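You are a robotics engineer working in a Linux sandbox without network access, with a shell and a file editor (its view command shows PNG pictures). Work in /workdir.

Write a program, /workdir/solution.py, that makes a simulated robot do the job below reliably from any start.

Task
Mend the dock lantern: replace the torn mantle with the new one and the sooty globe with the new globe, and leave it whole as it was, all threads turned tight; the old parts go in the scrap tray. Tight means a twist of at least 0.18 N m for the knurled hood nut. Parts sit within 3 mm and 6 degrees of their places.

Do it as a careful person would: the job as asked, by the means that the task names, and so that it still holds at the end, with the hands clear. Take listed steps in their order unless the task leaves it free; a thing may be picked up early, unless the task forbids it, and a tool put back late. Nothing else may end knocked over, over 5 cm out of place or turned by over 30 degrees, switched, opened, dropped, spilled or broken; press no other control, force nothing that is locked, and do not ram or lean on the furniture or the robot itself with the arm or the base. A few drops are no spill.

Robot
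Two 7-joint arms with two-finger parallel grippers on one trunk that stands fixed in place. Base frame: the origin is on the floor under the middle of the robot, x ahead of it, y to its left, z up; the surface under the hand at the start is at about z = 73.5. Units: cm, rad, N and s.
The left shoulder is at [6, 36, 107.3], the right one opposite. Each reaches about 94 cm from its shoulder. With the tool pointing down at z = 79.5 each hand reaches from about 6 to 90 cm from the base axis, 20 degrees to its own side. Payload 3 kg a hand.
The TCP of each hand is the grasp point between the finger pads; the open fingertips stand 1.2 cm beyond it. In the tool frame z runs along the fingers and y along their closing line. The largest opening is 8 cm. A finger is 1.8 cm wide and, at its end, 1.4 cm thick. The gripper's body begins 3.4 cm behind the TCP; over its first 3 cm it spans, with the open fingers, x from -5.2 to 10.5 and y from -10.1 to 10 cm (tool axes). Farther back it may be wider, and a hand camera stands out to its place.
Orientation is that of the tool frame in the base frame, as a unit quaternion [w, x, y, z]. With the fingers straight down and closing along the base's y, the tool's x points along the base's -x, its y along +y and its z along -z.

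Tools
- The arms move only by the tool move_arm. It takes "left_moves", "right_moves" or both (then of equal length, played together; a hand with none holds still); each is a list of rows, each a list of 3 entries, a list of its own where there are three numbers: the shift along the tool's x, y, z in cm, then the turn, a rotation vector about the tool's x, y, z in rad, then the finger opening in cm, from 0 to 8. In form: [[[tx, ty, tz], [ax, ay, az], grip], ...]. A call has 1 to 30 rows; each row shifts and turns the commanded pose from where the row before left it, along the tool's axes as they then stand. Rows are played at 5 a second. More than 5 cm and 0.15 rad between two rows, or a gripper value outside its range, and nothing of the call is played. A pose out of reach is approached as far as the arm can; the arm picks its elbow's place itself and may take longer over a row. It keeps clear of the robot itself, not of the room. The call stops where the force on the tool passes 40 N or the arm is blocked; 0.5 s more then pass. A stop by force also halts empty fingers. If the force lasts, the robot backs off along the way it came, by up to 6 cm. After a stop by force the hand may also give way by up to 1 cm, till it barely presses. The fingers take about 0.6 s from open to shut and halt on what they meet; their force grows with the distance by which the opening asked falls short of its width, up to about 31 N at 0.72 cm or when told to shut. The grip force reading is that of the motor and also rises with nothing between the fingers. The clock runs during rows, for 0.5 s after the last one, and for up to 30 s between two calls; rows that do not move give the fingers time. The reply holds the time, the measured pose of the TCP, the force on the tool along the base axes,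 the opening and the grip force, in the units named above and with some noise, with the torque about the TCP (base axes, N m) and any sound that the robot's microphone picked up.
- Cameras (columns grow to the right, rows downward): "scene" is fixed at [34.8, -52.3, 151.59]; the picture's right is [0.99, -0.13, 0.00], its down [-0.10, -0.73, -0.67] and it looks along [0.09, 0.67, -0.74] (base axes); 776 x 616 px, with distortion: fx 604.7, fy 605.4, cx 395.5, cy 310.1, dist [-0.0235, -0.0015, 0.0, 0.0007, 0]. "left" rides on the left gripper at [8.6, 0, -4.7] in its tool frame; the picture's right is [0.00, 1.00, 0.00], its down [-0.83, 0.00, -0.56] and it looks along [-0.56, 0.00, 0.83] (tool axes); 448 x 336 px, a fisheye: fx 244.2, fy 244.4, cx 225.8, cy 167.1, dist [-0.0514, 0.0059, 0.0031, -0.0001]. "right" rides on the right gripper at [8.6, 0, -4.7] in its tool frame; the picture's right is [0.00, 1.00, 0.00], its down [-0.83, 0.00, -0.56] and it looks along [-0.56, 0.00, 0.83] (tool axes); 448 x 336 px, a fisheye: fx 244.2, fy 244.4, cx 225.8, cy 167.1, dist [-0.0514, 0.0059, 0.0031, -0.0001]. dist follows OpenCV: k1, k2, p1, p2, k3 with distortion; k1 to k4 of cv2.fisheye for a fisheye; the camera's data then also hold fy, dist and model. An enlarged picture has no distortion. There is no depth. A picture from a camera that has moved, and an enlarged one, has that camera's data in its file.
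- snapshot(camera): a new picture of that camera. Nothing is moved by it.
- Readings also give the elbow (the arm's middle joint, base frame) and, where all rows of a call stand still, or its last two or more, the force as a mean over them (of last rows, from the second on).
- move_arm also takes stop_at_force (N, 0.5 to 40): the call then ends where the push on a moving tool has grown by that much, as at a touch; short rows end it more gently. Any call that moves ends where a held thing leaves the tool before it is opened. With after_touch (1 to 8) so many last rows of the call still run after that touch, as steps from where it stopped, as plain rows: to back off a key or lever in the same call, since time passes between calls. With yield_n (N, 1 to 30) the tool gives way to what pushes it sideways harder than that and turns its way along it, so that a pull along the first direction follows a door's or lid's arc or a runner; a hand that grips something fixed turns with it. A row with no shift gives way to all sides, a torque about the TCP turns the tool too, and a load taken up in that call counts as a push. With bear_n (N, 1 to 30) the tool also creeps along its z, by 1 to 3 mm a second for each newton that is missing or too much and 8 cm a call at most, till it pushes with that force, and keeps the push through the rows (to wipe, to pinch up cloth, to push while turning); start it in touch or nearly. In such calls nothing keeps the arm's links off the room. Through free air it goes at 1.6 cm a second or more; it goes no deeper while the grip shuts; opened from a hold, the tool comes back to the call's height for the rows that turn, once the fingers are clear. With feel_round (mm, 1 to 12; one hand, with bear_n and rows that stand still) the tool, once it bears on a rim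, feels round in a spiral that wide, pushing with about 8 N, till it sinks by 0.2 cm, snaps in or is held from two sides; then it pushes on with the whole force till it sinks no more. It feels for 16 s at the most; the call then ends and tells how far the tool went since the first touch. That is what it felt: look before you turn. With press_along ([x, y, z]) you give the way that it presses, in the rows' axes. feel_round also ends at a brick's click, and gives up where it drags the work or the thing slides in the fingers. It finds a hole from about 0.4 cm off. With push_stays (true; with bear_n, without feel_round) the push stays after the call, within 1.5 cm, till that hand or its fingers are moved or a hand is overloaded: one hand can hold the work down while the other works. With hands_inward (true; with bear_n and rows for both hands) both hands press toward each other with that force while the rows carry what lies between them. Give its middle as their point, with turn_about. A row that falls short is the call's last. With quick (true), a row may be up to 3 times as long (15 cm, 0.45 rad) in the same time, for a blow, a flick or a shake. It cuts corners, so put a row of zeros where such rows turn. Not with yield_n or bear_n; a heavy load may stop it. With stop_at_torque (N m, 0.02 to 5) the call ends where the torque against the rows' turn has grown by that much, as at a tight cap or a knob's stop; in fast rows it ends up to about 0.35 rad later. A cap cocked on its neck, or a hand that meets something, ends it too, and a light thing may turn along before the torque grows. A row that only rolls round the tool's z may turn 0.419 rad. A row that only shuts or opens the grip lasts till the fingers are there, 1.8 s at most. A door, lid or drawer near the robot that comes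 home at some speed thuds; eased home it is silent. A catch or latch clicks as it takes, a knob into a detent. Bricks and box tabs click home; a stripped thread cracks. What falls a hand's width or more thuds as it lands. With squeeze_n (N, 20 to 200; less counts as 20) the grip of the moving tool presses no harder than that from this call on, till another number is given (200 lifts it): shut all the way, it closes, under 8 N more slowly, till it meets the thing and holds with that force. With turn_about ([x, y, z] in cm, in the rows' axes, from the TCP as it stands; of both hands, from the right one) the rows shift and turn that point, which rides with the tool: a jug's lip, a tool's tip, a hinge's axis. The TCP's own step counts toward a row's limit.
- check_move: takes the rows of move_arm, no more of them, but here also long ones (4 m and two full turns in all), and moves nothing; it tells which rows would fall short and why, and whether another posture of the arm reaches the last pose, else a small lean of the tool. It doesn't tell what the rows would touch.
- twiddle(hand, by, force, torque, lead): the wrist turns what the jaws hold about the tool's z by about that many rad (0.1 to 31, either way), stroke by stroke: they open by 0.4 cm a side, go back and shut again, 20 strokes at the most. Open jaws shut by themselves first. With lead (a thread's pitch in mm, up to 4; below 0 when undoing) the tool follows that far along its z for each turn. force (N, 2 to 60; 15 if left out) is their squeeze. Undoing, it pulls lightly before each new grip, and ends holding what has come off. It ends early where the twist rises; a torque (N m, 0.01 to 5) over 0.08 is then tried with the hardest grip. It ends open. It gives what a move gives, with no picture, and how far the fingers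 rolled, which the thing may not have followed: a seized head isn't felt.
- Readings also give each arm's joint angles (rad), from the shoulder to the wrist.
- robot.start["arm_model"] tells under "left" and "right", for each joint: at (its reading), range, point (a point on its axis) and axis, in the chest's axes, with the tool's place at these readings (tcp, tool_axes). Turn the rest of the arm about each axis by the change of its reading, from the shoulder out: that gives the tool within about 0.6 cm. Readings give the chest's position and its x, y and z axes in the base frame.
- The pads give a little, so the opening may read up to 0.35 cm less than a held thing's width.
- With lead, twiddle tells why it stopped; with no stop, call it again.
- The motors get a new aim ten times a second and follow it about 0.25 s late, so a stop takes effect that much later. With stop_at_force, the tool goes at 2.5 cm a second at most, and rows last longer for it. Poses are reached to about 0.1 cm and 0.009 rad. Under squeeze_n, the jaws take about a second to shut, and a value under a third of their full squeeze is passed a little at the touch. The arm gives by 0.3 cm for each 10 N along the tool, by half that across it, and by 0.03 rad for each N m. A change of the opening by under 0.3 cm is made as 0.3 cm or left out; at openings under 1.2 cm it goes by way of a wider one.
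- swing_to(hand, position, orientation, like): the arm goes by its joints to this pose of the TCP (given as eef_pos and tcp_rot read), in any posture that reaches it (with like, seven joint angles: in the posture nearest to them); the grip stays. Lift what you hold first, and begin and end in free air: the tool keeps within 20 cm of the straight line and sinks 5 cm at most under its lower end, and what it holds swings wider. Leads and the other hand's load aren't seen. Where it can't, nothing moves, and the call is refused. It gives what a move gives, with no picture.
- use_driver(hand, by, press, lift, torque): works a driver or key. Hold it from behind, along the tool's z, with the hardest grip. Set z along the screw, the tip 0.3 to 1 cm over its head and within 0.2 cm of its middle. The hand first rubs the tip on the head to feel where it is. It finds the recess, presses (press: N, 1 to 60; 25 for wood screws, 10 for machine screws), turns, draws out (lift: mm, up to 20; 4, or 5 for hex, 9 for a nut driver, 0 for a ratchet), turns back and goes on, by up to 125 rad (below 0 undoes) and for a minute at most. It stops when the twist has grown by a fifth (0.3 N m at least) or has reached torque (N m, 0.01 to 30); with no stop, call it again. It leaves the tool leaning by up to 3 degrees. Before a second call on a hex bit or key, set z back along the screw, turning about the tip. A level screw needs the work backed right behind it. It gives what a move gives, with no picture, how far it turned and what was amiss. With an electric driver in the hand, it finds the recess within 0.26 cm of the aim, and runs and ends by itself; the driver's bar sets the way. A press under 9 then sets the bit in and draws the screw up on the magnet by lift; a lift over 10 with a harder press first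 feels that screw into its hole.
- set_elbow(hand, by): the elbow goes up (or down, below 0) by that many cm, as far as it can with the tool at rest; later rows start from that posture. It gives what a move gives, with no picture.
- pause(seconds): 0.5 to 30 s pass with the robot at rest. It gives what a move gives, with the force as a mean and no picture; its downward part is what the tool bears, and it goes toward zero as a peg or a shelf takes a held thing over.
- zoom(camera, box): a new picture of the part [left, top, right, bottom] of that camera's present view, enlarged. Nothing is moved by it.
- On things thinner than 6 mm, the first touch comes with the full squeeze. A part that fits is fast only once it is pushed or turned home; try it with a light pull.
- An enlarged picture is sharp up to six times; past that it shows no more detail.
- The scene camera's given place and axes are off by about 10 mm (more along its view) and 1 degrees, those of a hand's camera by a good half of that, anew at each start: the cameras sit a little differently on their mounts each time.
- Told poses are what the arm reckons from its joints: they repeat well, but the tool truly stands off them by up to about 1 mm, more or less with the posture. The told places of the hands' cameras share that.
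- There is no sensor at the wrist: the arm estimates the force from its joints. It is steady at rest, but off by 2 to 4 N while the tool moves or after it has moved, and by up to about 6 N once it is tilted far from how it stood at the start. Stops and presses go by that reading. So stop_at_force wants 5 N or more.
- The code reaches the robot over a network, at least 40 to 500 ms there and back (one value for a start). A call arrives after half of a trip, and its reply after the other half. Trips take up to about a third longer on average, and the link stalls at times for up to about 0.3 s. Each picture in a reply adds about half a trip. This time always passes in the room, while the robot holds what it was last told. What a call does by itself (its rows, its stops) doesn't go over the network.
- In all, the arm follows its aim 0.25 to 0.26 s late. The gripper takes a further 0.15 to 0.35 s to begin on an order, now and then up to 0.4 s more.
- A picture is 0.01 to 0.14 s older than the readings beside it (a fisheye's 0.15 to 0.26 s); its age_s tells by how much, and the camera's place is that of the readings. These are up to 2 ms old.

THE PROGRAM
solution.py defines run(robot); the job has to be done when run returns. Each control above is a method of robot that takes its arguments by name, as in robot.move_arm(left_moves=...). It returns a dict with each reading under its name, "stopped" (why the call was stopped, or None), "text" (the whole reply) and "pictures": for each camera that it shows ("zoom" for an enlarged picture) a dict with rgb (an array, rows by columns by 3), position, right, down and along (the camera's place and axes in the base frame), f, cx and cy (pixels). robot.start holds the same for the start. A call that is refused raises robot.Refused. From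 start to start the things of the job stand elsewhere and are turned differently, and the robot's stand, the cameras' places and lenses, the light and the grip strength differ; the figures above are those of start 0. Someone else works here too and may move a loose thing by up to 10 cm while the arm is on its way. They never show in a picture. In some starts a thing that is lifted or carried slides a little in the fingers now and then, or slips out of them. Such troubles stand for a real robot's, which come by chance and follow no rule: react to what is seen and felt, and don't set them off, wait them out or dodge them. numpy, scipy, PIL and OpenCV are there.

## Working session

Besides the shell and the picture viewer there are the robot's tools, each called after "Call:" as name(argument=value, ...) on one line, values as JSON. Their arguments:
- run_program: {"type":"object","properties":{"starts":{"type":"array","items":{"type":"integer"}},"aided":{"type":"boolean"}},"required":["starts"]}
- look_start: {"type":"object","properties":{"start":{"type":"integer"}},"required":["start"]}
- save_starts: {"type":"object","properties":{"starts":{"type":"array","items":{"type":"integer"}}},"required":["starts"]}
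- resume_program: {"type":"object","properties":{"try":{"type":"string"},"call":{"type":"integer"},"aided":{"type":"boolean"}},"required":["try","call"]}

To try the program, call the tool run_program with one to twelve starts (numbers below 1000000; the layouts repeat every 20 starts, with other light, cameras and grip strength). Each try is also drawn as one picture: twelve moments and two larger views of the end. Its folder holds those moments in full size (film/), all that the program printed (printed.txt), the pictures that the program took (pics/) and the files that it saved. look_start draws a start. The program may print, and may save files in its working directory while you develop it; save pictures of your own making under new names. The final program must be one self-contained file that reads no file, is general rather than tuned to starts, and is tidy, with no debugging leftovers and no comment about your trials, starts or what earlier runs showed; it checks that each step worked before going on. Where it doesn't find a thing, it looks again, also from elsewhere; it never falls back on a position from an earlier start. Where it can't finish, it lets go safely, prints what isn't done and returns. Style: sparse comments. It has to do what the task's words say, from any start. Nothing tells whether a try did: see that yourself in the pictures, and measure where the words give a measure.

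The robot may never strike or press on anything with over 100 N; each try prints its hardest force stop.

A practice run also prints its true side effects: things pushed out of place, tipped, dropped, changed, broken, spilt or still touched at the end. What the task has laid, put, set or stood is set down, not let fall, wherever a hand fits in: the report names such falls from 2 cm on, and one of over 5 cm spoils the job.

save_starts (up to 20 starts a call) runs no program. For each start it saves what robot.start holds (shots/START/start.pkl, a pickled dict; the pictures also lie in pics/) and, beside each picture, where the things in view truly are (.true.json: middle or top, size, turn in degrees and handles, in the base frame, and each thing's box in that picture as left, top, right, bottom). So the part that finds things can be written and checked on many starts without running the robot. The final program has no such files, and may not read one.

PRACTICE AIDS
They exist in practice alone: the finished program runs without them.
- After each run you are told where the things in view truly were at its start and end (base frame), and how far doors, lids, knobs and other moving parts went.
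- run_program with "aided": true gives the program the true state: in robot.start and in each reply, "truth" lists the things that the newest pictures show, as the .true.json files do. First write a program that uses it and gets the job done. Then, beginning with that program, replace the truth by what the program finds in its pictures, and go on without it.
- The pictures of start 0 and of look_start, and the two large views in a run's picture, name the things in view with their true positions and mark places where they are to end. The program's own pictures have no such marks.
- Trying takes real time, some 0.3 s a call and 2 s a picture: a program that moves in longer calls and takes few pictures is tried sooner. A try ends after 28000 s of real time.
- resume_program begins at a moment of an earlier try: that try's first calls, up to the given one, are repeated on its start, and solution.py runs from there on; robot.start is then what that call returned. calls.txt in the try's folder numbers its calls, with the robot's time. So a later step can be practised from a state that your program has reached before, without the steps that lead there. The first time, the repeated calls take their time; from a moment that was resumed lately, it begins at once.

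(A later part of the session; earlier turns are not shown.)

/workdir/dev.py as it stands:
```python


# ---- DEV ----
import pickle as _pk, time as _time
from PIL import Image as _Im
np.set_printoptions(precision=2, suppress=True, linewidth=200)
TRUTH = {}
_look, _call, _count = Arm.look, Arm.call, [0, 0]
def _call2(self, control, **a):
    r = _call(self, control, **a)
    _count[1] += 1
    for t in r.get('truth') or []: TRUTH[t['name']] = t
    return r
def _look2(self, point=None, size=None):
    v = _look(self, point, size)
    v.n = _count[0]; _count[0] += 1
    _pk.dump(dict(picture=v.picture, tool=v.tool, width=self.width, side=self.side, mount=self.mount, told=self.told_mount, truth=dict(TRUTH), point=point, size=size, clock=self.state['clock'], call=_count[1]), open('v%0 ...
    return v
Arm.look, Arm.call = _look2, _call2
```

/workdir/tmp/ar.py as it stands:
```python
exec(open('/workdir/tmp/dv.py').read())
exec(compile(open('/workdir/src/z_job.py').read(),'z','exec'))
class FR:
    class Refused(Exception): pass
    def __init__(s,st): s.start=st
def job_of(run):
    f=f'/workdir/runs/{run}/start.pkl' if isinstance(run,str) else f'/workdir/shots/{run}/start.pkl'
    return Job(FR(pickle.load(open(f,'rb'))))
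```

```bash
cd /workdir && ls && cat build.sh && wc -l src/*.py && cat src/z_job.py
```

```text
__pycache__
build.sh
dev.py
dev2.py
exp.py
kin.py
lib0.py
lib1.py
mkresume.py
pics
runs
shots
solution.py
src
start0
tmp
#!/bin/bash
cd /workdir
case $1 in
 exp) cat src/[a-y]_*.py dev.py exp.py > solution.py;;
 dev) cat src/*.py dev.py dev2.py > solution.py;;
 final) cat src/*.py > solution.py;;
esac
python -m py_compile solution.py && wc -l solution.py
  197 src/a_geom.py
  238 src/b_see.py
  264 src/c_arm.py
  145 src/y_things.py
  652 src/z_job.py
 1496 total


# ---- the job ----

class Job:
    def __init__(self, robot):
        state = dict(robot.start)
        self.robot = robot
        self.right, self.left = Arm(robot, "right", state), Arm(robot, "left", state)
        self.nut = Part("hood nut", NUT, "busy", 21.1, 1.3, (0, 0, 1.6), (0,), (2.7, 4.2), (0, 90, 180))
        self.hood = Part("hood", HOOD, "red", 16.9, 1.5, (0, 0, 3.5), (0,), (4.7, 6.4), (0, 180))
        self.head = Part("burner head", HEAD, "busy", 15.7, 6.7, (0, 0, 2.25), (40, 46), (3.0, 3.7), (0, 58, 90, 180))
        self.old_mantle, self.new_mantle = mantle("torn mantle", "grey"), mantle("new mantle", "white")
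        self.old_globe, self.new_globe = globe("sooty globe"), globe("new globe")
        self.stack = [self.old_mantle, self.old_globe, self.head, self.hood, self.nut]
        self.parts = self.stack + [self.new_mantle, self.new_globe]
        self.cap = Turned(*HOOD.lifted(self.hood.seat), *NUT.lifted(self.nut.seat))
        self.lantern = Thing("lantern", BODY)
        self.tray, self.board = Thing("scrap tray", TRAY, "grey"), Thing("spares board", BOARD, "grey")
        self.leaflet = Thing("leaflet", LEAFLET, "grey")
        self.things = [self.lantern, self.tray, self.board, self.leaflet] + self.parts
        self.tight = False

    # the room as known

    def known(self, *but):
        return [t for t in self.things if t.pose is not None and t.hold is None and t not in but]

    def cloud(self, *but):
        return cKDTree(np.vstack([np.zeros((1, 3))] + [t.points() for t in self.known(*but)]))

    def set_lantern(self, T):
        self.lantern.pose = T
        for part in self.stack:
            part.pose = raised(T, part.seat)

    def floor(self, place):
        for thing, half, top in ((self.tray, (10, 7.5), TRAY_FLOOR), (self.board, (10, 6), BOARD_TOP)):
            if thing.pose is not None and np.all(np.abs(apply(inverse(thing.pose), place)[:2]) < half):
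                return TABLE + top
        return TABLE

    def within(self, places):
        """How far places lie inside the area that the things of the job span, with the table behind the tray."""
        foot = self.lantern.pose[:2, 3]
        marks = [t.points()[:, :2] for t in (self.tray, self.board, self.leaflet) if t.pose is not None]
        marks += [foot, foot + [8, 25], self.tray.points()[:, :2] + [28, 0]]
        hull = cv2.convexHull(np.vstack(marks).astype(np.float32))
        return np.array([cv2.pointPolygonTest(hull, (float(p[0]), float(p[1])), True) for p in places])

    def on_lantern(self, part):
        return apart(part.pose, self.lantern.pose) < 5 and part.pose[2, 3] > TABLE + 8

    def off_lantern(self, part):
        return not self.on_lantern(part)

    def in_tray(self, part):
        return (part.pose is not None and self.floor(part.middle) == TABLE + TRAY_FLOOR
                and part.points()[:, 2].min() < TABLE + 1.3)

    def seated(self, part):
        return part in self.stack

    def rank(self, arm, options, cloud, grip, load=(), ways=((0, 5), (0, 11)), bonus=0.0):
        """Index and score of the tool poses that will do, those with most room for the joints and the hand first.
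        The hand also has to fit at each of the `ways` from there."""
        targets = np.array(options)
        q, room = arm.postures(targets)
        gap = arm.clearance(targets, q, cloud, grip, load, landing=True)
        for way in ways:
            others = np.array([backed(T, *way) for T in options])
            q, more = arm.solve(others, q, 12)
            room = np.minimum(room, more)
            gap = np.minimum(gap, arm.clearance(others, q, cloud, 8, landing=True))
        ease = np.minimum(1, [room / 0.6, gap / 3])
        score = ease.min(0) + 0.3 * ease.sum(0) - 0.05 * np.abs(q - arm.joints).max(1) - 0.2 * abs(q[:, 2]) + bonus
        for T in arm.missed:
            score -= 0.5 * ((norm(targets[:, :2, 3] - T[:2, 3], axis=1) < 6) & (targets[:, :3, 1] @ T[:3, 1] > 0.75))
        return [(i, score[i]) for i in np.argsort(-score) if room[i] > 0.1 and gap[i] > 0.15]

    @staticmethod
    def hidden(arm, options, point, cloud):
        """For each tool pose, whether something stands between its camera and a point."""
        eyes = (np.array(options) @ arm.mount)[:, None, :3, 3]
        return cloud.query(point + (eyes - point) * np.linspace(0.15, 0.9, 20)[:, None])[0].min(1) < 1.3

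    def go_and_watch(self, arm, point, distance, leans=(30,)):
        """Brings the camera over a point, if that can be done, rather from within the things than from outside."""
        cloud = self.cloud()
        for more in (0, 8, 16):
            options = [arm.watching(point, distance + more, aim(h, lean)) for h in range(0, 360, 20) for lean in leans]
            outside = np.minimum(0, self.within([apply(T, -10 * UP) for T in options]) + MARGIN)
            bonus = 0.05 * outside - self.hidden(arm, options, point, cloud)
            ranks = self.rank(arm, options, cloud, 8, ways=((0, -2.5), (0, 5)), bonus=bonus)
            if ranks:
                arm.travel(options[ranks[0][0]], cloud)
                return True
        return False

    def withdraw(self, arm):
        arm.travel(pose((42, 46 * arm.sign, TABLE + 42), aim(180)), self.cloud())

    # finding things

    def survey(self):
        """Finds the lantern and the furniture of the job from high up."""
        sides = {self.leaflet: (38, 3, 0), self.tray: (8, -28, 0), self.board: (10, 27, 0)}
        for x, y in ((40, 20), (55, 15), (33, 35), (55, 35)):
            for arm in (self.left, self.right):
                arm.travel(pose((x, y * arm.sign + 6, TABLE + 45), aim(180, 8)), self.cloud())
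            views = [self.right.look(), self.left.look()]
            if self.lantern.pose is None:
                T, good = best_of(f for v in views for f in sight(v, self.cap, [pose((48, 0, TABLE))], 40, "red"))
                if good < 0.5:
                    continue
                self.set_lantern(pose([*T[:2, 3], TABLE]))
            for thing, side in sides.items():
                if thing.pose is None:
                    for view in views:
                        for other in self.known():
                            view.ignore(other.shape, other.pose)
                    guesses = thing.guesses(self.lantern.pose[:3, 3] + side)
                    T, good = best_of(f for v in views for f in sight(v, thing.shape, guesses, 24, thing.mark))
                    if good > 0.68:
                        thing.pose = raised(T, TABLE - T[2, 3])
            if all(thing.pose is not None for thing in sides):
                return
        if self.tray.pose is None:
            raise Trouble("the lantern or the scrap tray was not found")

    def calibrate(self, arm):
        """Measures how the hand's camera sits, and where the lantern is, from five views of the hood."""
        for _ in range(3):
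            foot, views = self.lantern.pose[:3, 3], []
            bearing = arm.bearing(foot)
            for turn, lean, height in ((225, 0, 37), (330, 0, 30), (115, 0, 30), (90, 48, 38), (90, 48, 29)):
                arm.travel(pose(foot + height * UP, aim(bearing - arm.sign * turn, lean)), self.cloud())
                if not views:
                    T, good = best_of(sight(arm.look(), self.cap, [self.lantern.pose], 14, "red"))
                    if good > 0.5:
                        foot = np.r_[T[:2, 3], TABLE]
                        self.set_lantern(pose(foot))
                views.append(arm.look(foot + 19.5 * UP, 16))
            T, good = line_up(arm, views, self.cap, pose(foot))
            if good > 0.55:
                self.set_lantern(T)
                return
            arm.mount = arm.told_mount
        raise Trouble(f"the {arm.side} camera could not be lined up on the lantern")

    def hiders(self, but=None):
        """The outlines of all that is not glass on the lantern."""
        return BODY.outlines + [o for p in self.stack if p is not but and p.shape is not GLOBE
                                for o in p.shape.lifted(p.seat)]

    def measure_lantern(self, arm, held=None):
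        """Measures the lantern's place anew from where the hand is, in the end by its rod."""
        shape = Turned(*BODY.outlines, *[o for p in self.stack for o in p.shape.lifted(p.seat)])
        for size, reach in ((15, 1.2), (None, 13)):
            view = arm.look(apply(self.lantern.pose, 17 * UP), size) if size else arm.look()
            if held and held.shape is not GLOBE:
                view.ignore(held.shape, view.tool @ held.hold)
            guesses = [self.lantern.pose] + search(view, shape, [self.lantern.pose], reach, 0.25, 2)
            T, good = best_of(fit([view], shape, T, [1, 1, 0, 0, 0, 0], 0.2) for T in guesses)
            if good > 0.4:
                if self.nut not in self.stack:
                    rod = Turned(*ROD.outlines, among=self.hiders())
                    by_rod, good = fit([view], rod, T, [0.2, 0.2, 0, 0, 0, 0], 0.1)
                    T = by_rod if good > 0.5 else T
                moved = apart(T, self.lantern.pose)
                self.set_lantern(T)
                if moved > 1.5:
                    raise Trouble("the lantern has been moved")
                return
        raise Trouble("the lantern is not seen where it was")

    def measure_tray(self, arm, part):
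        for shift in ((0, 0), (-8, 0), (6, -8)):
            self.go_and_watch(arm, self.tray.middle + [*shift, 0], 40)
            view = arm.look()
            if part.hold is not None:
                view.ignore(part.shape, view.tool @ part.hold)
            T, good = best_of(sight(view, TRAY, self.tray.guesses(self.tray.middle), 14, self.tray.mark))
            if good > 0.65:
                T = raised(T, TABLE - T[2, 3])
                for other in self.parts:
                    if other is not part and apart(T, self.tray.pose) > 2 and self.in_tray(other):
                        other.pose = shifted(other.pose, T[:3, 3] - self.tray.pose[:3, 3])
                self.tray.pose = T
                return
        raise Trouble("the scrap tray is not seen where it was")

    def inspect(self, arm, part, guess):
        """A close look at a loose part near a guessed pose; gives its pose, or None if it isn't there."""
        middle = apply(guess, part.shape.middle)
        view = arm.look(middle, part.span)
        T, good = part.recognise(view, guess, self.floor(middle))
        if good < 0.55 or weakest(view, part.shape, T) < 0.28:
            return None
        part.last_seen = apply(T, part.shape.middle)
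        return T

    def candidates(self, view, part, centre):
        """Where a wide view may show a loose part, the likeliest first."""
        for thing in self.known(self.tray, self.board):
            view.ignore(thing.shape, thing.pose)
        seen = [(T, good, weakest(view, part.shape, T))
                for T, good in sight(view, part.shape, part.guesses(centre), 22, part.mark, 1.0, 12)]
        return [T for T, good, worst in sorted(seen, key=lambda s: -s[1] - s[2])
                if good > 0.4 and worst > 0.15 and self.within([T[:3, 3]]) > -MARGIN]

    def find(self, arm, part, place):
        """Looks for a loose part round a place, then farther off, and checks each likely spot from close by."""
        part.pose, tried = None, []
        for shift in ((0, 0), (0, 16), (0, -16), (14, 0), (-10, 0), (8, 30), (8, -30)):
            centre = np.array([place[0] + shift[0], place[1] + shift[1], TABLE + 2])
            if (any(shift) and self.within([centre]) < -MARGIN) or not self.go_and_watch(arm, centre, 40):
                continue
            for T in self.candidates(arm.look(centre, 50), part, centre)[:3]:
                middle = apply(T, part.shape.middle)
                if sum(norm(middle - other) < 2 for other in tried) < 2:
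                    tried.append(middle)
                    if self.go_and_watch(arm, middle, 17 + 2 * part.shape.radius, leans=(15, 50)):
                        part.pose = self.inspect(arm, part, T)
                        if part.pose is not None:
                            return
                        arm.missed.append(arm.tool)
        raise Lost(f"the {part.name} was not found")

    def look_on_rod(self, arm, part, least):
        """Looks for a part on the rod. Sets its pose, and counts it to the lantern where it sits in its place."""
        shape = Turned(*part.shape.lifted(part.seat), among=self.hiders(part))
        middle = apply(self.lantern.pose, shape.middle)
        view = arm.look(middle, part.span + 2)
        fits = [fit([view], shape, raised(self.lantern.pose, rise), [0.3, 0.3, 0.3, 0.03, 0.03, 0], 0.2)
                for rise in (0, 0.6, part.entry)]
        T, good = best_of(fits + [(fits[0][0], fits[0][1] + 0.05)])
        off = apply(T, shape.middle) - middle
        self.stack = [p for p in self.stack if p is not part]
        part.pose = T @ pose(part.seat * UP) if good > least else None
        if good > least and norm(off[:2]) < 0.3 and abs(off[2]) < (0.25 if part is self.nut else 0.4) and tilt(T) < 5:
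            self.stack.append(part)
            self.set_lantern(self.lantern.pose)

    def locate(self, arm, part):
        """Finds a part that got away: on the rod or on the table."""
        if norm(part.last_seen[:2] - self.lantern.pose[:2, 3]) < 5:
            self.go_and_watch(arm, apply(self.lantern.pose, (part.seat + 2) * UP), 21, leans=(0,))
            self.look_on_rod(arm, part, 0.6)
        if part.pose is None:
            self.find(arm, part, part.last_seen)

    # taking parts

    def plan_grasp(self, arm, part):
        """The tool pose that takes a part best, or None, and its score."""
        cloud = self.cloud(part, *([self.lantern, *self.stack] if self.on_lantern(part) else []))
        options, bonus = part.grasps(self.floor(part.middle))
        if not options:
            return None, -np.inf
        bonus = bonus - 0.7 * self.hidden(arm, [raised(T, 4) for T in options], part.middle, cloud)
        ranks = self.rank(arm, options, cloud, part.opening + 0.4, bonus=bonus)
        return (options[ranks[0][0]], ranks[0][1]) if ranks else (None, -np.inf)

    def taker(self, arm, part):
        """The arm that is to take a part: the other one if only that gets at it."""
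        for hand in (arm, self.left if arm is self.right else self.right):
            if part in self.stack or self.plan_grasp(hand, part)[0] is not None:
                return hand
        return arm
< truncated lines 302-378 >
... (0.12 if angle else 0.05)))
        T, good = best_of(fits)
        if good > 0.35:
            part.hold = inverse(view.tool) @ T
            arm.load = apply(part.hold, part.shape.surface())

    def let_go(self, arm, part):
        part.pose = arm.tool @ part.hold
        part.last_seen, part.hold, arm.load = part.middle, None, np.zeros((0, 3))
        arm.set_grip(part.opening, squeeze_n=200)

    # putting parts

    def releases(self, arm, part, places, cloud, slants=None, **ways):
        """Poses for the held part at the places, as upright as it can be, those that suit the arm best first."""
        bearings = np.radians(range(0, 360, 10 if len(places) < 3 else 20))
        for slant in slants or part.stances(part.hold):
            options = [part.resting(place, place[2], slant, bearing) for place in places for bearing in bearings]
            bonus = -0.3 * (np.arange(len(options)) // len(bearings)) / len(places)
            tools = [T @ inverse(part.hold) for T in options]
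            ranks = self.rank(arm, tools, cloud, part.opening, arm.load, bonus=bonus, **ways)
            if ranks:
                return [options[i] for i, _ in ranks]
        raise Trouble(f"there is no room to put the {part.name}")

    def free_spots(self, arm, part):
        """Places on the bare table, between the things that stand on it, the roomiest and nearest first."""
        standing, foot = self.known(part, *self.stack), self.lantern.pose[:2, 3]
        spots = foot + grid(np.arange(-20, 50, 1.5), np.arange(-50, 45, 1.5))
        inside = self.within(spots)
        room = cKDTree(np.vstack([t.points()[:, :2] for t in standing])).query(spots)[0] - part.shape.radius
        off = spots - foot
        worth = np.minimum(room, 8) - 0.12 * norm(off, axis=1) - 0.4 * np.maximum(0, -arm.sign * off[:, 1])
        chosen = []
        for i in np.argsort(-worth):
            spot = np.r_[spots[i], TABLE]
            if (len(chosen) < 14 and inside[i] > 0.5 * part.shape.radius and room[i] > 1.5
                    and self.floor(spot) == TABLE and all(norm(spot - other) > 4.5 for other in chosen)):
                chosen.append(spot)
        if not chosen:
            raise Trouble(f"there is no free place for the {part.name}")
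        return chosen

    def lower(self, arm, part, goal):
        """Sets the held part down at a pose and looks at where it stands."""
        arm.travel(raised(goal, 3) @ inverse(part.hold), self.cloud())
        self.check_hold(arm, part)
        tool = goal @ inverse(part.hold)
        arm.go(raised(tool, 1.8))
        touched = arm.line(raised(tool, -1.2), 0.25, stop_at_force=5)
        if not touched or arm.tool[2, 3] > tool[2, 3] + 1.0 or not self.between_fingers(arm, part):
            raise Trouble(f"the {part.name} did not touch down where it should")
        self.let_go(arm, part)
        arm.go(raised(arm.tool, 6), 1.5)
        arm.set_grip(8)
        part.pose = self.inspect(arm, part, part.pose)

    def park(self, arm, part, taker=None):
        """Sets the held part on a free spot where it can be taken well afterwards."""
        taker, later, tried = taker or arm, copy(part), []
        for goal in self.releases(arm, part, self.free_spots(taker, part), self.cloud()):
            later.pose = part.settled(goal)
            if all(norm((later.pose - part.settled(other))[:3, 2:]) > 0.5 for other, _ in tried):
                tried.append((goal, self.plan_grasp(taker, later)[1] - 0.01 * len(tried)))
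                if tried[-1][1] > 0.7 or len(tried) == 30:
                    break
        self.lower(arm, part, best_of(tried)[0])

    def scrap(self, arm, part):
        self.measure_tray(arm, part)
        ends = apply(self.tray.pose, [(x, 0, TRAY_FLOOR) for x in (-4.3, 4.3)])
        for other in self.parts:
            if other is not part and self.in_tray(other):
                ends = [max(ends, key=lambda end: norm(end - other.middle))]
        self.lower(arm, part, self.releases(arm, part, ends, self.cloud())[0])
        self.measure_tray(arm, part)

    def thread_on(self, arm, part, R=None):
        """Lowers the held part, with axes R, over the rod as far as it goes."""
        clear = ROD_TOP + 2.5 - part.seat
        if R is None:
            seat, cloud = apply(self.lantern.pose, part.seat * UP), self.cloud(self.lantern, *self.stack)
            ways = ((0, 5), (0, clear + 1), (6.5, clear))
            R = self.releases(arm, part, [seat], cloud, [0], ways=ways)[0][:3, :3]

        def tool_at(rise):
            return pose(self.lantern.pose[:3, 3] + (part.seat + rise) * UP, R) @ inverse(part.hold)

        def left():
            return arm.tool[2, 3] - tool_at(0)[2, 3]

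        arm.travel(backed(tool_at(clear), 6.5, 0), self.cloud())
        self.check_hold(arm, part)
        if not part.held_well():
            raise Trouble(f"the {part.name} has swung in the fingers")
        self.measure_lantern(arm, part)
        arm.go(tool_at(clear))
        arm.settle(tool_at(clear), 0.06)
        if not arm.line(tool_at(part.entry + 0.5), 0.5, stop_at_force=7):
            arm.settle(tool_at(part.entry + 0.5), 0.025)
        down = arm.tool[:3, :3].T @ -UP
        wriggle = [[STILL, (turn * down).tolist(), 0] for turn in (0, 0, 0.1, 0.1, -0.1, -0.1, -0.1, -0.1, 0.1, 0.1)]
        feel = dict(bear_n=5, feel_round=3)
        for rows, how in ((None, None), (wriggle, dict(bear_n=8)), (arm.still(5), feel), (arm.still(5), feel)):
            if rows:
                arm.play(rows, press_along=down.tolist(), **how)
            arm.line(raised(arm.tool, -left() - 0.6), 0.3, stop_at_force=6)
            if not self.between_fingers(arm, part):
                raise Trouble(f"the {part.name} slipped out")
            if left() < (THREAD + 0.25 if part is self.nut else 0.8 if rows else 0.35):
                return
        raise Trouble(f"the {part.name} did not go down the rod")

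    def leave_seated(self, arm, part):
        """Lets go, backs off and checks in a picture that the part sits in its place."""
        self.let_go(arm, part)
        arm.go(self.over(part, arm.tool), 1.5)
        arm.set_grip(8)
        if part is self.nut:
            self.measure_lantern(arm)
        self.look_on_rod(arm, part, 0.35)
        if part not in self.stack:
            raise Trouble(f"the {part.name} does not sit in its place")

    def fit_on(self, arm, part):
        self.thread_on(arm, part)
        self.leave_seated(arm, part)

    # the nut

    def wound_up(self, arm, way):
        """The tool pose that grips the seated nut, with the wrist rolled to where a stroke begins."""
        heading = arm.bearing(self.lantern.pose[:3, 3]) - arm.sign * 225 + way * 120
        return pose(apply(self.lantern.pose, self.nut.seat * UP + self.nut.spot), aim(heading))

    @staticmethod
    def twist(arm, step, count, press=PRESS, **stop):
        """Rolls the gripped nut while bearing on it; gives the turn made and whether it met the torque."""
        before = arm.tool
        arm.play(arm.still(3), bear_n=press)
        why = arm.play([[STILL, [0, 0, step], 0]] * count, bear_n=press, **stop)["stopped"]
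        turn = np.sign(step) * rotvec(before[:3, :3].T @ arm.tool[:3, :3])[2]
        return (turn + 1) % (2 * np.pi) - 1, "torque" in (why or "")

    @staticmethod
    def roll_back(arm, back, to):
        """Opens the fingers round the nut and rolls them back for the next stroke."""
        count, arm.grip = int(abs(back) / ROLL) + 1, 3.8
        arm.play(arm.still() + [[[0, 0, -0.4], STILL, arm.grip]] + [[STILL, [0, 0, back / count], arm.grip]] * count)
        arm.settle(to, 0.07)

    def unscrew(self, arm, nut):
        """Runs the nut up its thread, slowly at first, and off the thread's end under a light pull."""
        arm.grip = 8
        arm.travel(raised(self.wound_up(arm, -1), 6.5), self.cloud())
        self.measure_lantern(arm)
        top, arm.grip = raised(self.wound_up(arm, -1), THREAD), nut.opening
        depth = np.clip(top[2, 3] - nut.spot[2] - nut.pose[2, 3], 0, THREAD)
        arm.go(raised(top, 2.5))
        if arm.line(raised(top, -depth), 0.5, stop_at_force=8):
            raise Trouble("the hand met something over the nut")
        for stroke in [(-CREEP, 14, FIRM_PRESS)] + [(-ROLL, 10)] * 15:
            arm.settle(raised(top, -depth), 0.07)
            self.grip(arm, nut)
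            turn, _ = self.twist(arm, *stroke)
            depth = max(0, depth - turn * LEAD)
            self.roll_back(arm, turn, raised(top, -depth))
            if depth < 0.05:
                arm.play([[STILL, [0, 0, -ROLL], arm.grip]] * 3)
                reply = arm.call("twiddle", hand=arm.side, by=-5, force=25, lead=-20 * np.pi * LEAD)
                if "come off" in (reply["stopped"] or ""):
                    nut.pose = pose(arm.tool[:3, 3] - nut.spot)
                    self.stack = [p for p in self.stack if p is not nut]
                    self.grip(arm, nut)
                    return
        raise Trouble("the nut does not come off")

    def tighten(self, arm, nut):
        """Runs the nut down its whole thread, slowly at last, till three grips in a row meet the torque."""
        top, depth, firm = raised(self.wound_up(arm, 1), THREAD), 0, 0
        while True:
            stroke = (CREEP, 14) if firm else (0.1, 30) if depth > 0.75 * THREAD else (ROLL, 10)
            turn, met = self.twist(arm, *stroke, stop_at_torque=TIGHT)
            firm = firm + 1 if met else 0
            if met and depth + turn * LEAD > 0.85 * THREAD:
                turn += self.twist(arm, CREEP, 10, FIRM_PRESS)[0]
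            depth += max(turn, 0.3) * LEAD
            self.tight = firm >= 3 and depth > 0.98 * THREAD
            if self.tight or firm == 8 or depth > 1.5 * THREAD:
                return
            self.roll_back(arm, -turn, raised(top, -min(depth, THREAD)))
            self.grip(arm, nut)

    def screw_on(self, arm, nut):
        across = self.wound_up(arm, 1)[:3, :3] @ nut.hold[:3, 0]
        self.thread_on(arm, nut, spin(np.arctan2(across[1], across[0]) * UP))
        self.tighten(arm, nut)
        self.leave_seated(arm, nut)

    # the whole

    def recover(self, arm, part):
        """After a step that failed: takes stock of the part and gets the hand into free air."""
        def rise():
            return arm.line(raised(arm.tool, max(0, TABLE + 33 - arm.tool[2, 3])), 0.5, stop_at_force=10)

        arm.missed.append(arm.tool)
        if part.hold is not None:
            arm.play(arm.still(3))
            if self.between_fingers(arm, part) and not rise():
                return
            self.let_go(arm, part)
            part.pose = None
        elif arm.width < 7:
            arm.set_grip(min(8, max(part.opening, arm.width + 0.6 * (arm.grip == 0))), squeeze_n=200)
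        rise()

    def move(self, arm, part, put, done):
        """Takes a part and puts it somewhere, till it is seen to be there. A part that lay, or that would not go
        on, is first stood on the table and taken anew."""
        anew, hand, searches = False, arm, 0
        for _ in range(14):
            try:
                if part.hold is None:
                    if part.pose is None:
                        self.locate(hand, part)
                    taker = arm if done(part) else self.taker(arm, part)
                    if taker is not hand:
                        self.withdraw(hand)
                        hand = taker
                    if done(part):
                        return
                    self.take(hand, part)
                    anew = done == self.seated and not (tilt(part.pose) < UPSET and part.held_well())
                if anew or hand is not arm:
                    self.park(hand, part, arm)
                else:
                    put(arm, part)
            except Trouble as trouble:
                searches += isinstance(trouble, Lost)
                if searches == 3:
                    raise
                print(f"Trying again, as {trouble}.")
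                self.recover(hand, part)
                anew = anew or done == self.seated
        raise Trouble(f"the {part.name} could not be moved")

    def prepare(self):
        self.survey()
        self.withdraw(self.right)
        self.calibrate(self.left)
        place = self.lantern.pose[:3, 3] + [10, 27, 0] if self.board.pose is None else self.board.middle
        for part in (self.new_globe, self.new_mantle):
            self.find(self.left, part, place)
        self.withdraw(self.left)
        self.calibrate(self.right)

    def finish(self):
        self.withdraw(self.right)
        if not self.tight:
            raise Trouble("the nut did not take the full twist")

    def give_up(self):
        """Sets down what is held and clears the hands away, as far as that can be done."""
        for arm in (self.right, self.left):
            try:
                for part in self.parts:
                    if part.hold is not None and len(arm.load):
                        self.park(arm, part)
                self.withdraw(arm)
            except (Trouble, self.robot.Refused) as trouble:
                print(f"The {arm.side} hand stays where it is, as {trouble}.")

    def steps(self):
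        right, left = self.right, self.left
        off, away, on = (self.park, self.off_lantern), (self.scrap, self.in_tray), (self.fit_on, self.seated)
        return [("finding the things", self.prepare),
                ("taking the nut off", self.move, right, self.nut, *off),
                ("taking the hood off", self.move, right, self.hood, *off),
                ("taking the burner head off", self.move, right, self.head, *off),
                ("scrapping the sooty globe", self.move, right, self.old_globe, *away),
                ("scrapping the torn mantle", self.move, right, self.old_mantle, *away),
                ("clearing the right hand away", self.withdraw, right),
                ("fitting the new mantle", self.move, left, self.new_mantle, *on),
                ("fitting the new globe", self.move, left, self.new_globe, *on),
                ("clearing the left hand away", self.withdraw, left),
                ("putting the burner head back", self.move, right, self.head, *on),
                ("putting the hood back", self.move, right, self.hood, *on),
                ("screwing the nut on", self.move, right, self.nut, self.screw_on, self.seated),
                ("making sure that the nut is tight", self.finish)]

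    def work(self, steps):
        for i, (_, step, *arguments) in enumerate(steps):
            try:
                self.right.missed, self.left.missed = [], []
                step(*arguments)
            except (Trouble, self.robot.Refused) as trouble:
                print(f"Stopped, as {trouble}. Not done: {'; '.join(name for name, *_ in steps[i:])}.")
                self.give_up()
                return
        print("The lantern is mended.")


def run(robot):
    job = Job(robot)
    job.work(job.steps())
```

```bash
cd /workdir && sed -n 245,335p src/z_job.py; cat tmp/sim.py
```

```text
    def locate(self, arm, part):
        """Finds a part that got away: on the rod or on the table."""
        if norm(part.last_seen[:2] - self.lantern.pose[:2, 3]) < 5:
            self.go_and_watch(arm, apply(self.lantern.pose, (part.seat + 2) * UP), 21, leans=(0,))
            self.look_on_rod(arm, part, 0.6)
        if part.pose is None:
            self.find(arm, part, part.last_seen)

    # taking parts

    def plan_grasp(self, arm, part):
        """The tool pose that takes a part best, or None, and its score."""
        cloud = self.cloud(part, *([self.lantern, *self.stack] if self.on_lantern(part) else []))
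        options, bonus = part.grasps(self.floor(part.middle))
        if not options:
            return None, -np.inf
        bonus = bonus - 0.7 * self.hidden(arm, [raised(T, 4) for T in options], part.middle, cloud)
        ranks = self.rank(arm, options, cloud, part.opening + 0.4, bonus=bonus)
        return (options[ranks[0][0]], ranks[0][1]) if ranks else (None, -np.inf)

    def taker(self, arm, part):
        """The arm that is to take a part: the other one if only that gets at it."""
        for hand in (arm, self.left if arm is self.right else self.right):
            if part in self.stack or self.plan_grasp(hand, part)[0] is not None:
                return hand
        return arm

    def over(self, part, grasp):
        """The tool pose over a grasp from which the hand looks and comes down."""
        clear = self.lantern.pose[2, 3] + ROD_TOP + 3.5 - grasp[2, 3] if self.on_lantern(part) else 0
        return raised(grasp, max(clear, 6))

    def follow_part(self, arm, part, grasp, within):
        """Looks at the part anew and gives the grasp that goes with its pose, unless that has changed much."""
        before = part.pose
        if part in self.stack:
            self.measure_lantern(arm)
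        else:
            part.pose = self.inspect(arm, part, before)
        if part.pose is not None:
            swing = along(before[:3, :3].T @ part.pose[:3, 2])
            part.pose = pose(part.pose[:3, 3], before[:3, :3] @ swing)
            if norm(part.middle - apply(before, part.shape.middle)) < within and norm(rotvec(swing)) < 0.2:
                return part.pose @ inverse(before) @ grasp
        raise Trouble(f"the {part.name} is not where it was")

    def close_on(self, arm, part):
        grasp, _ = self.plan_grasp(arm, part)
        if grasp is None:
            part.pose = part.pose if part in self.stack else None
            raise Lost(f"there is no room to take the {part.name}")
        arm.grip = 8
        arm.travel(self.over(part, grasp), self.cloud())
        grasp = self.follow_part(arm, part, grasp, 1.5)
        way = 2.5 * (part.pose[:3, 2] if tilt(part.pose) < UPSET else UP)
        arm.grip = part.opening
        arm.go(raised(shifted(grasp, way), arm.tool[2, 3] - grasp[2, 3] - way[2]))
        if arm.line(shifted(grasp, way), 1.0, stop_at_force=9):
            raise Trouble(f"the hand met something over the {part.name}")
        if part not in self.stack:
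            grasp = self.follow_part(arm, part, grasp, 0.8)
        arm.settle(shifted(grasp, way), 0.05)
        arm.line(grasp, 0.5, stop_at_force=8)
        if norm(arm.tool[:3, 3] - grasp[:3, 3]) > 0.45:
            raise Trouble(f"the fingers met something at the {part.name}")
        if not arm.state["stopped"]:
            arm.settle(grasp, 0.04)
        self.grip(arm, part)

    def grip(self, arm, part):
        arm.set_grip(0, squeeze_n=part.squeeze)
        if not self.between_fingers(arm, part):
            raise Trouble(f"the fingers missed the {part.name}")

    @staticmethod
    def between_fingers(arm, part):
        return max(0.15, min(part.width, part.shape.height) - 0.5) < arm.width < part.width + 0.5

    def take(self, arm, part):
        """Takes a part and lifts it clear of where it was."""
        if part is self.nut and self.on_lantern(part):
            self.unscrew(arm, part)
        else:
            self.close_on(arm, part)
        part.hold = part.held(arm.tool)
        arm.load = apply(part.hold, part.shape.surface())
        rise = self.lantern.pose[2, 3] + ROD_TOP + 1.5 - part.pose[2, 3] if self.on_lantern(part) else 5
        self.stack = [p for p in self.stack if p is not part]
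        if arm.line(raised(arm.tool, rise), 0.5, stop_at_force=10):
            raise Trouble(f"the {part.name} did not come up in the fingers")
        self.check_hold(arm, part)
exec(open('/workdir/tmp/ar.py').read())
TR=pickle.load(open('/workdir/tmp/truth.pkl','rb'))
LOG=[]
def setq(a,q):
    p,R,_,_=a.forward(q[None]); x,y,z,w=Rotation.from_matrix(R[0]).as_quat()
    a.state[a.side+'_eef_pos']=p[0]; a.state[a.side+'_tcp_rot']=[w,x,y,z]; a.state[a.side+'_joint angles']=q
def ik(a,T,q):
    low,high=a.limits
    for i in range(8):
        p,R,piv,ax=a.forward(q[None]); e=np.r_[(T[:3,3]-p[0])/40,rotvec(T[:3,:3]@R[0].T)]
        J=np.c_[np.cross(ax[0],p[0]-piv[0])/40,ax[0]].T; U=J.T@np.linalg.inv(J@J.T+1e-4*np.eye(6))
        ease=(np.maximum(0,.3-(q-low))-np.maximum(0,.3-(high-q)))*(i<4); ease[0]-=.03*q[0]*(i<2); ease[2]-=.03*q[2]*(i<2)
        st=U@(e-J@ease)+ease; q=np.clip(q+st/max(1,abs(st).max()/.3),low,high)
        if norm(e)<2e-4 and i>=2: break
    return q
def call(a,c,**k):
    r=dict(stopped=None); j=a.job
    if c=='move_arm':
        T,q=a.tool,a.joints; Ts,qs=[],[]
        for s,t,g in k[a.side+'_moves']:
            if norm(s)>5 or (norm(t)>.15 and (norm(t[:2])>1e-6 or norm(t)>.419)): raise Exception('row too long %s %s'%(s,t))
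            T=T@pose(s,spin(t)); q=ik(a,T,q); a.state[a.side+'_width']=g if g else j.now.width; Ts.append(T); qs.append(q)
        setq(a,q)
        if norm(a.tool-T)>.3: LOG.append('SHORT %.1f %s q %s'%(norm(a.tool-T),j.now.name,q))
        but=[j.now]+([j.lantern,*j.stack] if apart(a.tool,j.lantern.pose)<5 else [])
        g=a.clearance(np.array(Ts),np.array(qs),j.cloud(*but),a.width if a.width>3 or a.grip else a.width,a.load,landing=True).min()
        if g<-1.0: LOG.append('GAP %.1f %s at %s'%(g,j.now.name,a.tool[:3,3]))
        if k.get('stop_at_torque'):
            j.turned+=sum(t[2] for s,t,g in k[a.side+'_moves'])
    elif c=='swing_to':
        w,x,y,z=k['orientation']; setq(a,ik(a,pose(k['position'],Rotation.from_quat([x,y,z,w]).as_matrix()),np.array(k['like']))); LOG.append('swing '+j.now.name)
    elif c=='twiddle': r['stopped']='come off'
    a.state.update(r); return r
Arm.call=call
_line=Arm.line
def line(a,T,step=3.5,**o):
    f=o.get('stop_at_force')
    if f in(5,6): _line(a,raised(T,1.2 if f==5 else .6),3.5); return True
    return _line(a,T,3.5)
Arm.line=line
Arm.raise_elbow=lambda s:None
Arm.look=lambda *a,**k:None
Job.measure_lantern=lambda *a:None
Job.check_hold=lambda *a:None
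def mt(s,arm,part): s.go_and_watch(arm,s.tray.middle,40)
Job.measure_tray=mt
def insp(s,arm,part,g):
    if s.on_lantern(part) or tilt(g)<1 or part.hold is None and not getattr(part,'fresh',0): return g
    part.fresh=0; m=apply(g,part.shape.middle); rest=min([x for x in part.slants if x!=10],key=lambda x:abs(x-tilt(g)))
    LOG.append('set %s at %.0f'%(part.name,tilt(g)))
    return part.resting(m,s.floor(m),rest,np.arctan2(g[1,2],g[0,2]))
Job.inspect=insp
_lg=Job.let_go
def lg(s,arm,part): _lg(s,arm,part); part.fresh=1
Job.let_go=lg
def lor(s,arm,part,l): s.stack.append(part); s.set_lantern(s.lantern.pose)
Job.look_on_rod=lor
def so(s,arm,nut):
    across=s.wound_up(arm,1)[:3,:3]@nut.hold[:3,0]
    s.thread_on(arm,nut,spin(np.arctan2(across[1],across[0])*UP)); s.twist(arm,ROLL,10); s.roll_back(arm,-4.18,s.wound_up(arm,1)); s.tight=True; s.leave_seated(arm,nut)
Job.screw_on=so
_mv=Job.move
def mv(s,arm,part,*a): s.now=part; return _mv(s,arm,part,*a)
Job.move=mv
def print(*a): LOG.append('!! '+str(a[0])[:70])
LEAF={0:(81.4,17.6,-84),1:(94.7,12.3,-87),3:(88.2,22.9,-85),7:(74.1,-4.7,-79),12:(89.3,18.4,-85)}
def world(n,rng):
    j=job_of(n); t=TR[n]; j.now=j.nut; j.turned=0; j.depth=.25
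    for a in(j.left,j.right): a.job=j
    P=lambda x,y,yaw:pose((x,y,TABLE),spin(np.radians(yaw)*UP))
    L=t['dock lantern']['centre']; j.set_lantern(P(L[0],L[1],0))
    j.tray.pose=P(*t['dock scrap']['top'][:2],t['dock scrap']['yaw'])
    b=t.get('lantern spares board'); g=t['new globe']; m=t['new mantle']
    j.board.pose=P(*b['centre'][:2],b['yaw']) if b else P(*(np.add(g['centre'],m['centre'])/2)[:2],-90)
    lf=t.get('lantern leaflet')
    j.leaflet.pose=P(*LEAF[n]) if n in LEAF else P(*lf['centre'][:2],lf['yaw']) if lf else P(L[0]+38,L[1]+6,-85)
    for p,d in((j.new_globe,g),(j.new_mantle,m)):
        R=spin(rng.uniform(0,6.3)*UP)@spin([0,np.radians(d['tilt']),0]); p.pose=pose(d['centre']-R@p.shape.middle,R)
    return j
def drop(j,part,near,rng,reach):
    for _ in range(200):
        a=rng.uniform(0,6.3); pl=np.r_[near[:2]+rng.uniform(2,reach)*np.array([np.cos(a),np.sin(a)]),TABLE]
        sl=rng.choice([s for s in part.slants if s!=10 and not(part is j.hood and s)])
        part.pose=part.resting(pl,j.floor(pl),sl,rng.uniform(0,6.3))
        if pl[0]>j.lantern.pose[0,3]-8 and j.cloud(part,j.board).query(part.points())[0].min()>.8 and apart(part.pose,j.lantern.pose)>7: break
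    j.stack=[p for p in j.stack if p is not part]
    LOG.append('DROP %s %d at %s'%(part.name,sl,pl[:2]))
def one(a):
    n,seed=a; rng=np.random.default_rng(seed*100+n); j=world(n,rng); LOG.clear(); t0=time.time()
    def prep():
        j.withdraw(j.right)
        for arm in(j.left,j.right):
            foot=j.lantern.pose[:3,3]; bearing=arm.bearing(foot)
            for turn,lean,height in ((225,0,37),(330,0,30),(115,0,30),(90,48,38),(90,48,29)):
                arm.travel(pose(foot+height*UP,aim(bearing-arm.sign*turn,lean)),j.cloud())
            if arm is j.left:
                for p in(j.new_globe,j.new_mantle):
                    j.go_and_watch(arm,j.board.middle,40); j.go_and_watch(arm,p.middle,17+2*p.shape.radius,leans=(15,50))
                j.withdraw(arm)
    steps=j.steps(); steps[0]=('prep',prep)
    if seed:
        for i in rng.choice([4,5,7,8,10,12,12,10],2):
            nm,f,arm,part,*r=steps[i]
            if f.__name__!='mv': continue
            def g(arm,part,*r): drop(j,part,part.pose[:3,3],rng,16); j.now=part; j.go_and_watch(arm,part.middle,20,leans=(15,50)); j.move(arm,part,*r)
            steps[i]=(nm,g,arm,part,*r)
    j.work(steps)
    out=[]
    for l in LOG:
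        if not out or out[-1][:40]!=l[:40]: out.append(l)
    return '%d/%d %.0fs: '%(n,seed,time.time()-t0)+' | '.join(out).replace('!! The lantern is mended.','OK').replace('Trying again, as ','')
if __name__=='__main__':
    from multiprocessing import Pool
    L=[tuple(map(int,x.split('/'))) for x in sys.argv[1:]] if '/' in sys.argv[1] else [(n,int(s)) for s in sys.argv[1:] for n in range(20)]
    with Pool(2) as p:
        for x in p.imap(one,L): sys.stdout.write(x[:900]+'\n'); sys.stdout.flush()
```

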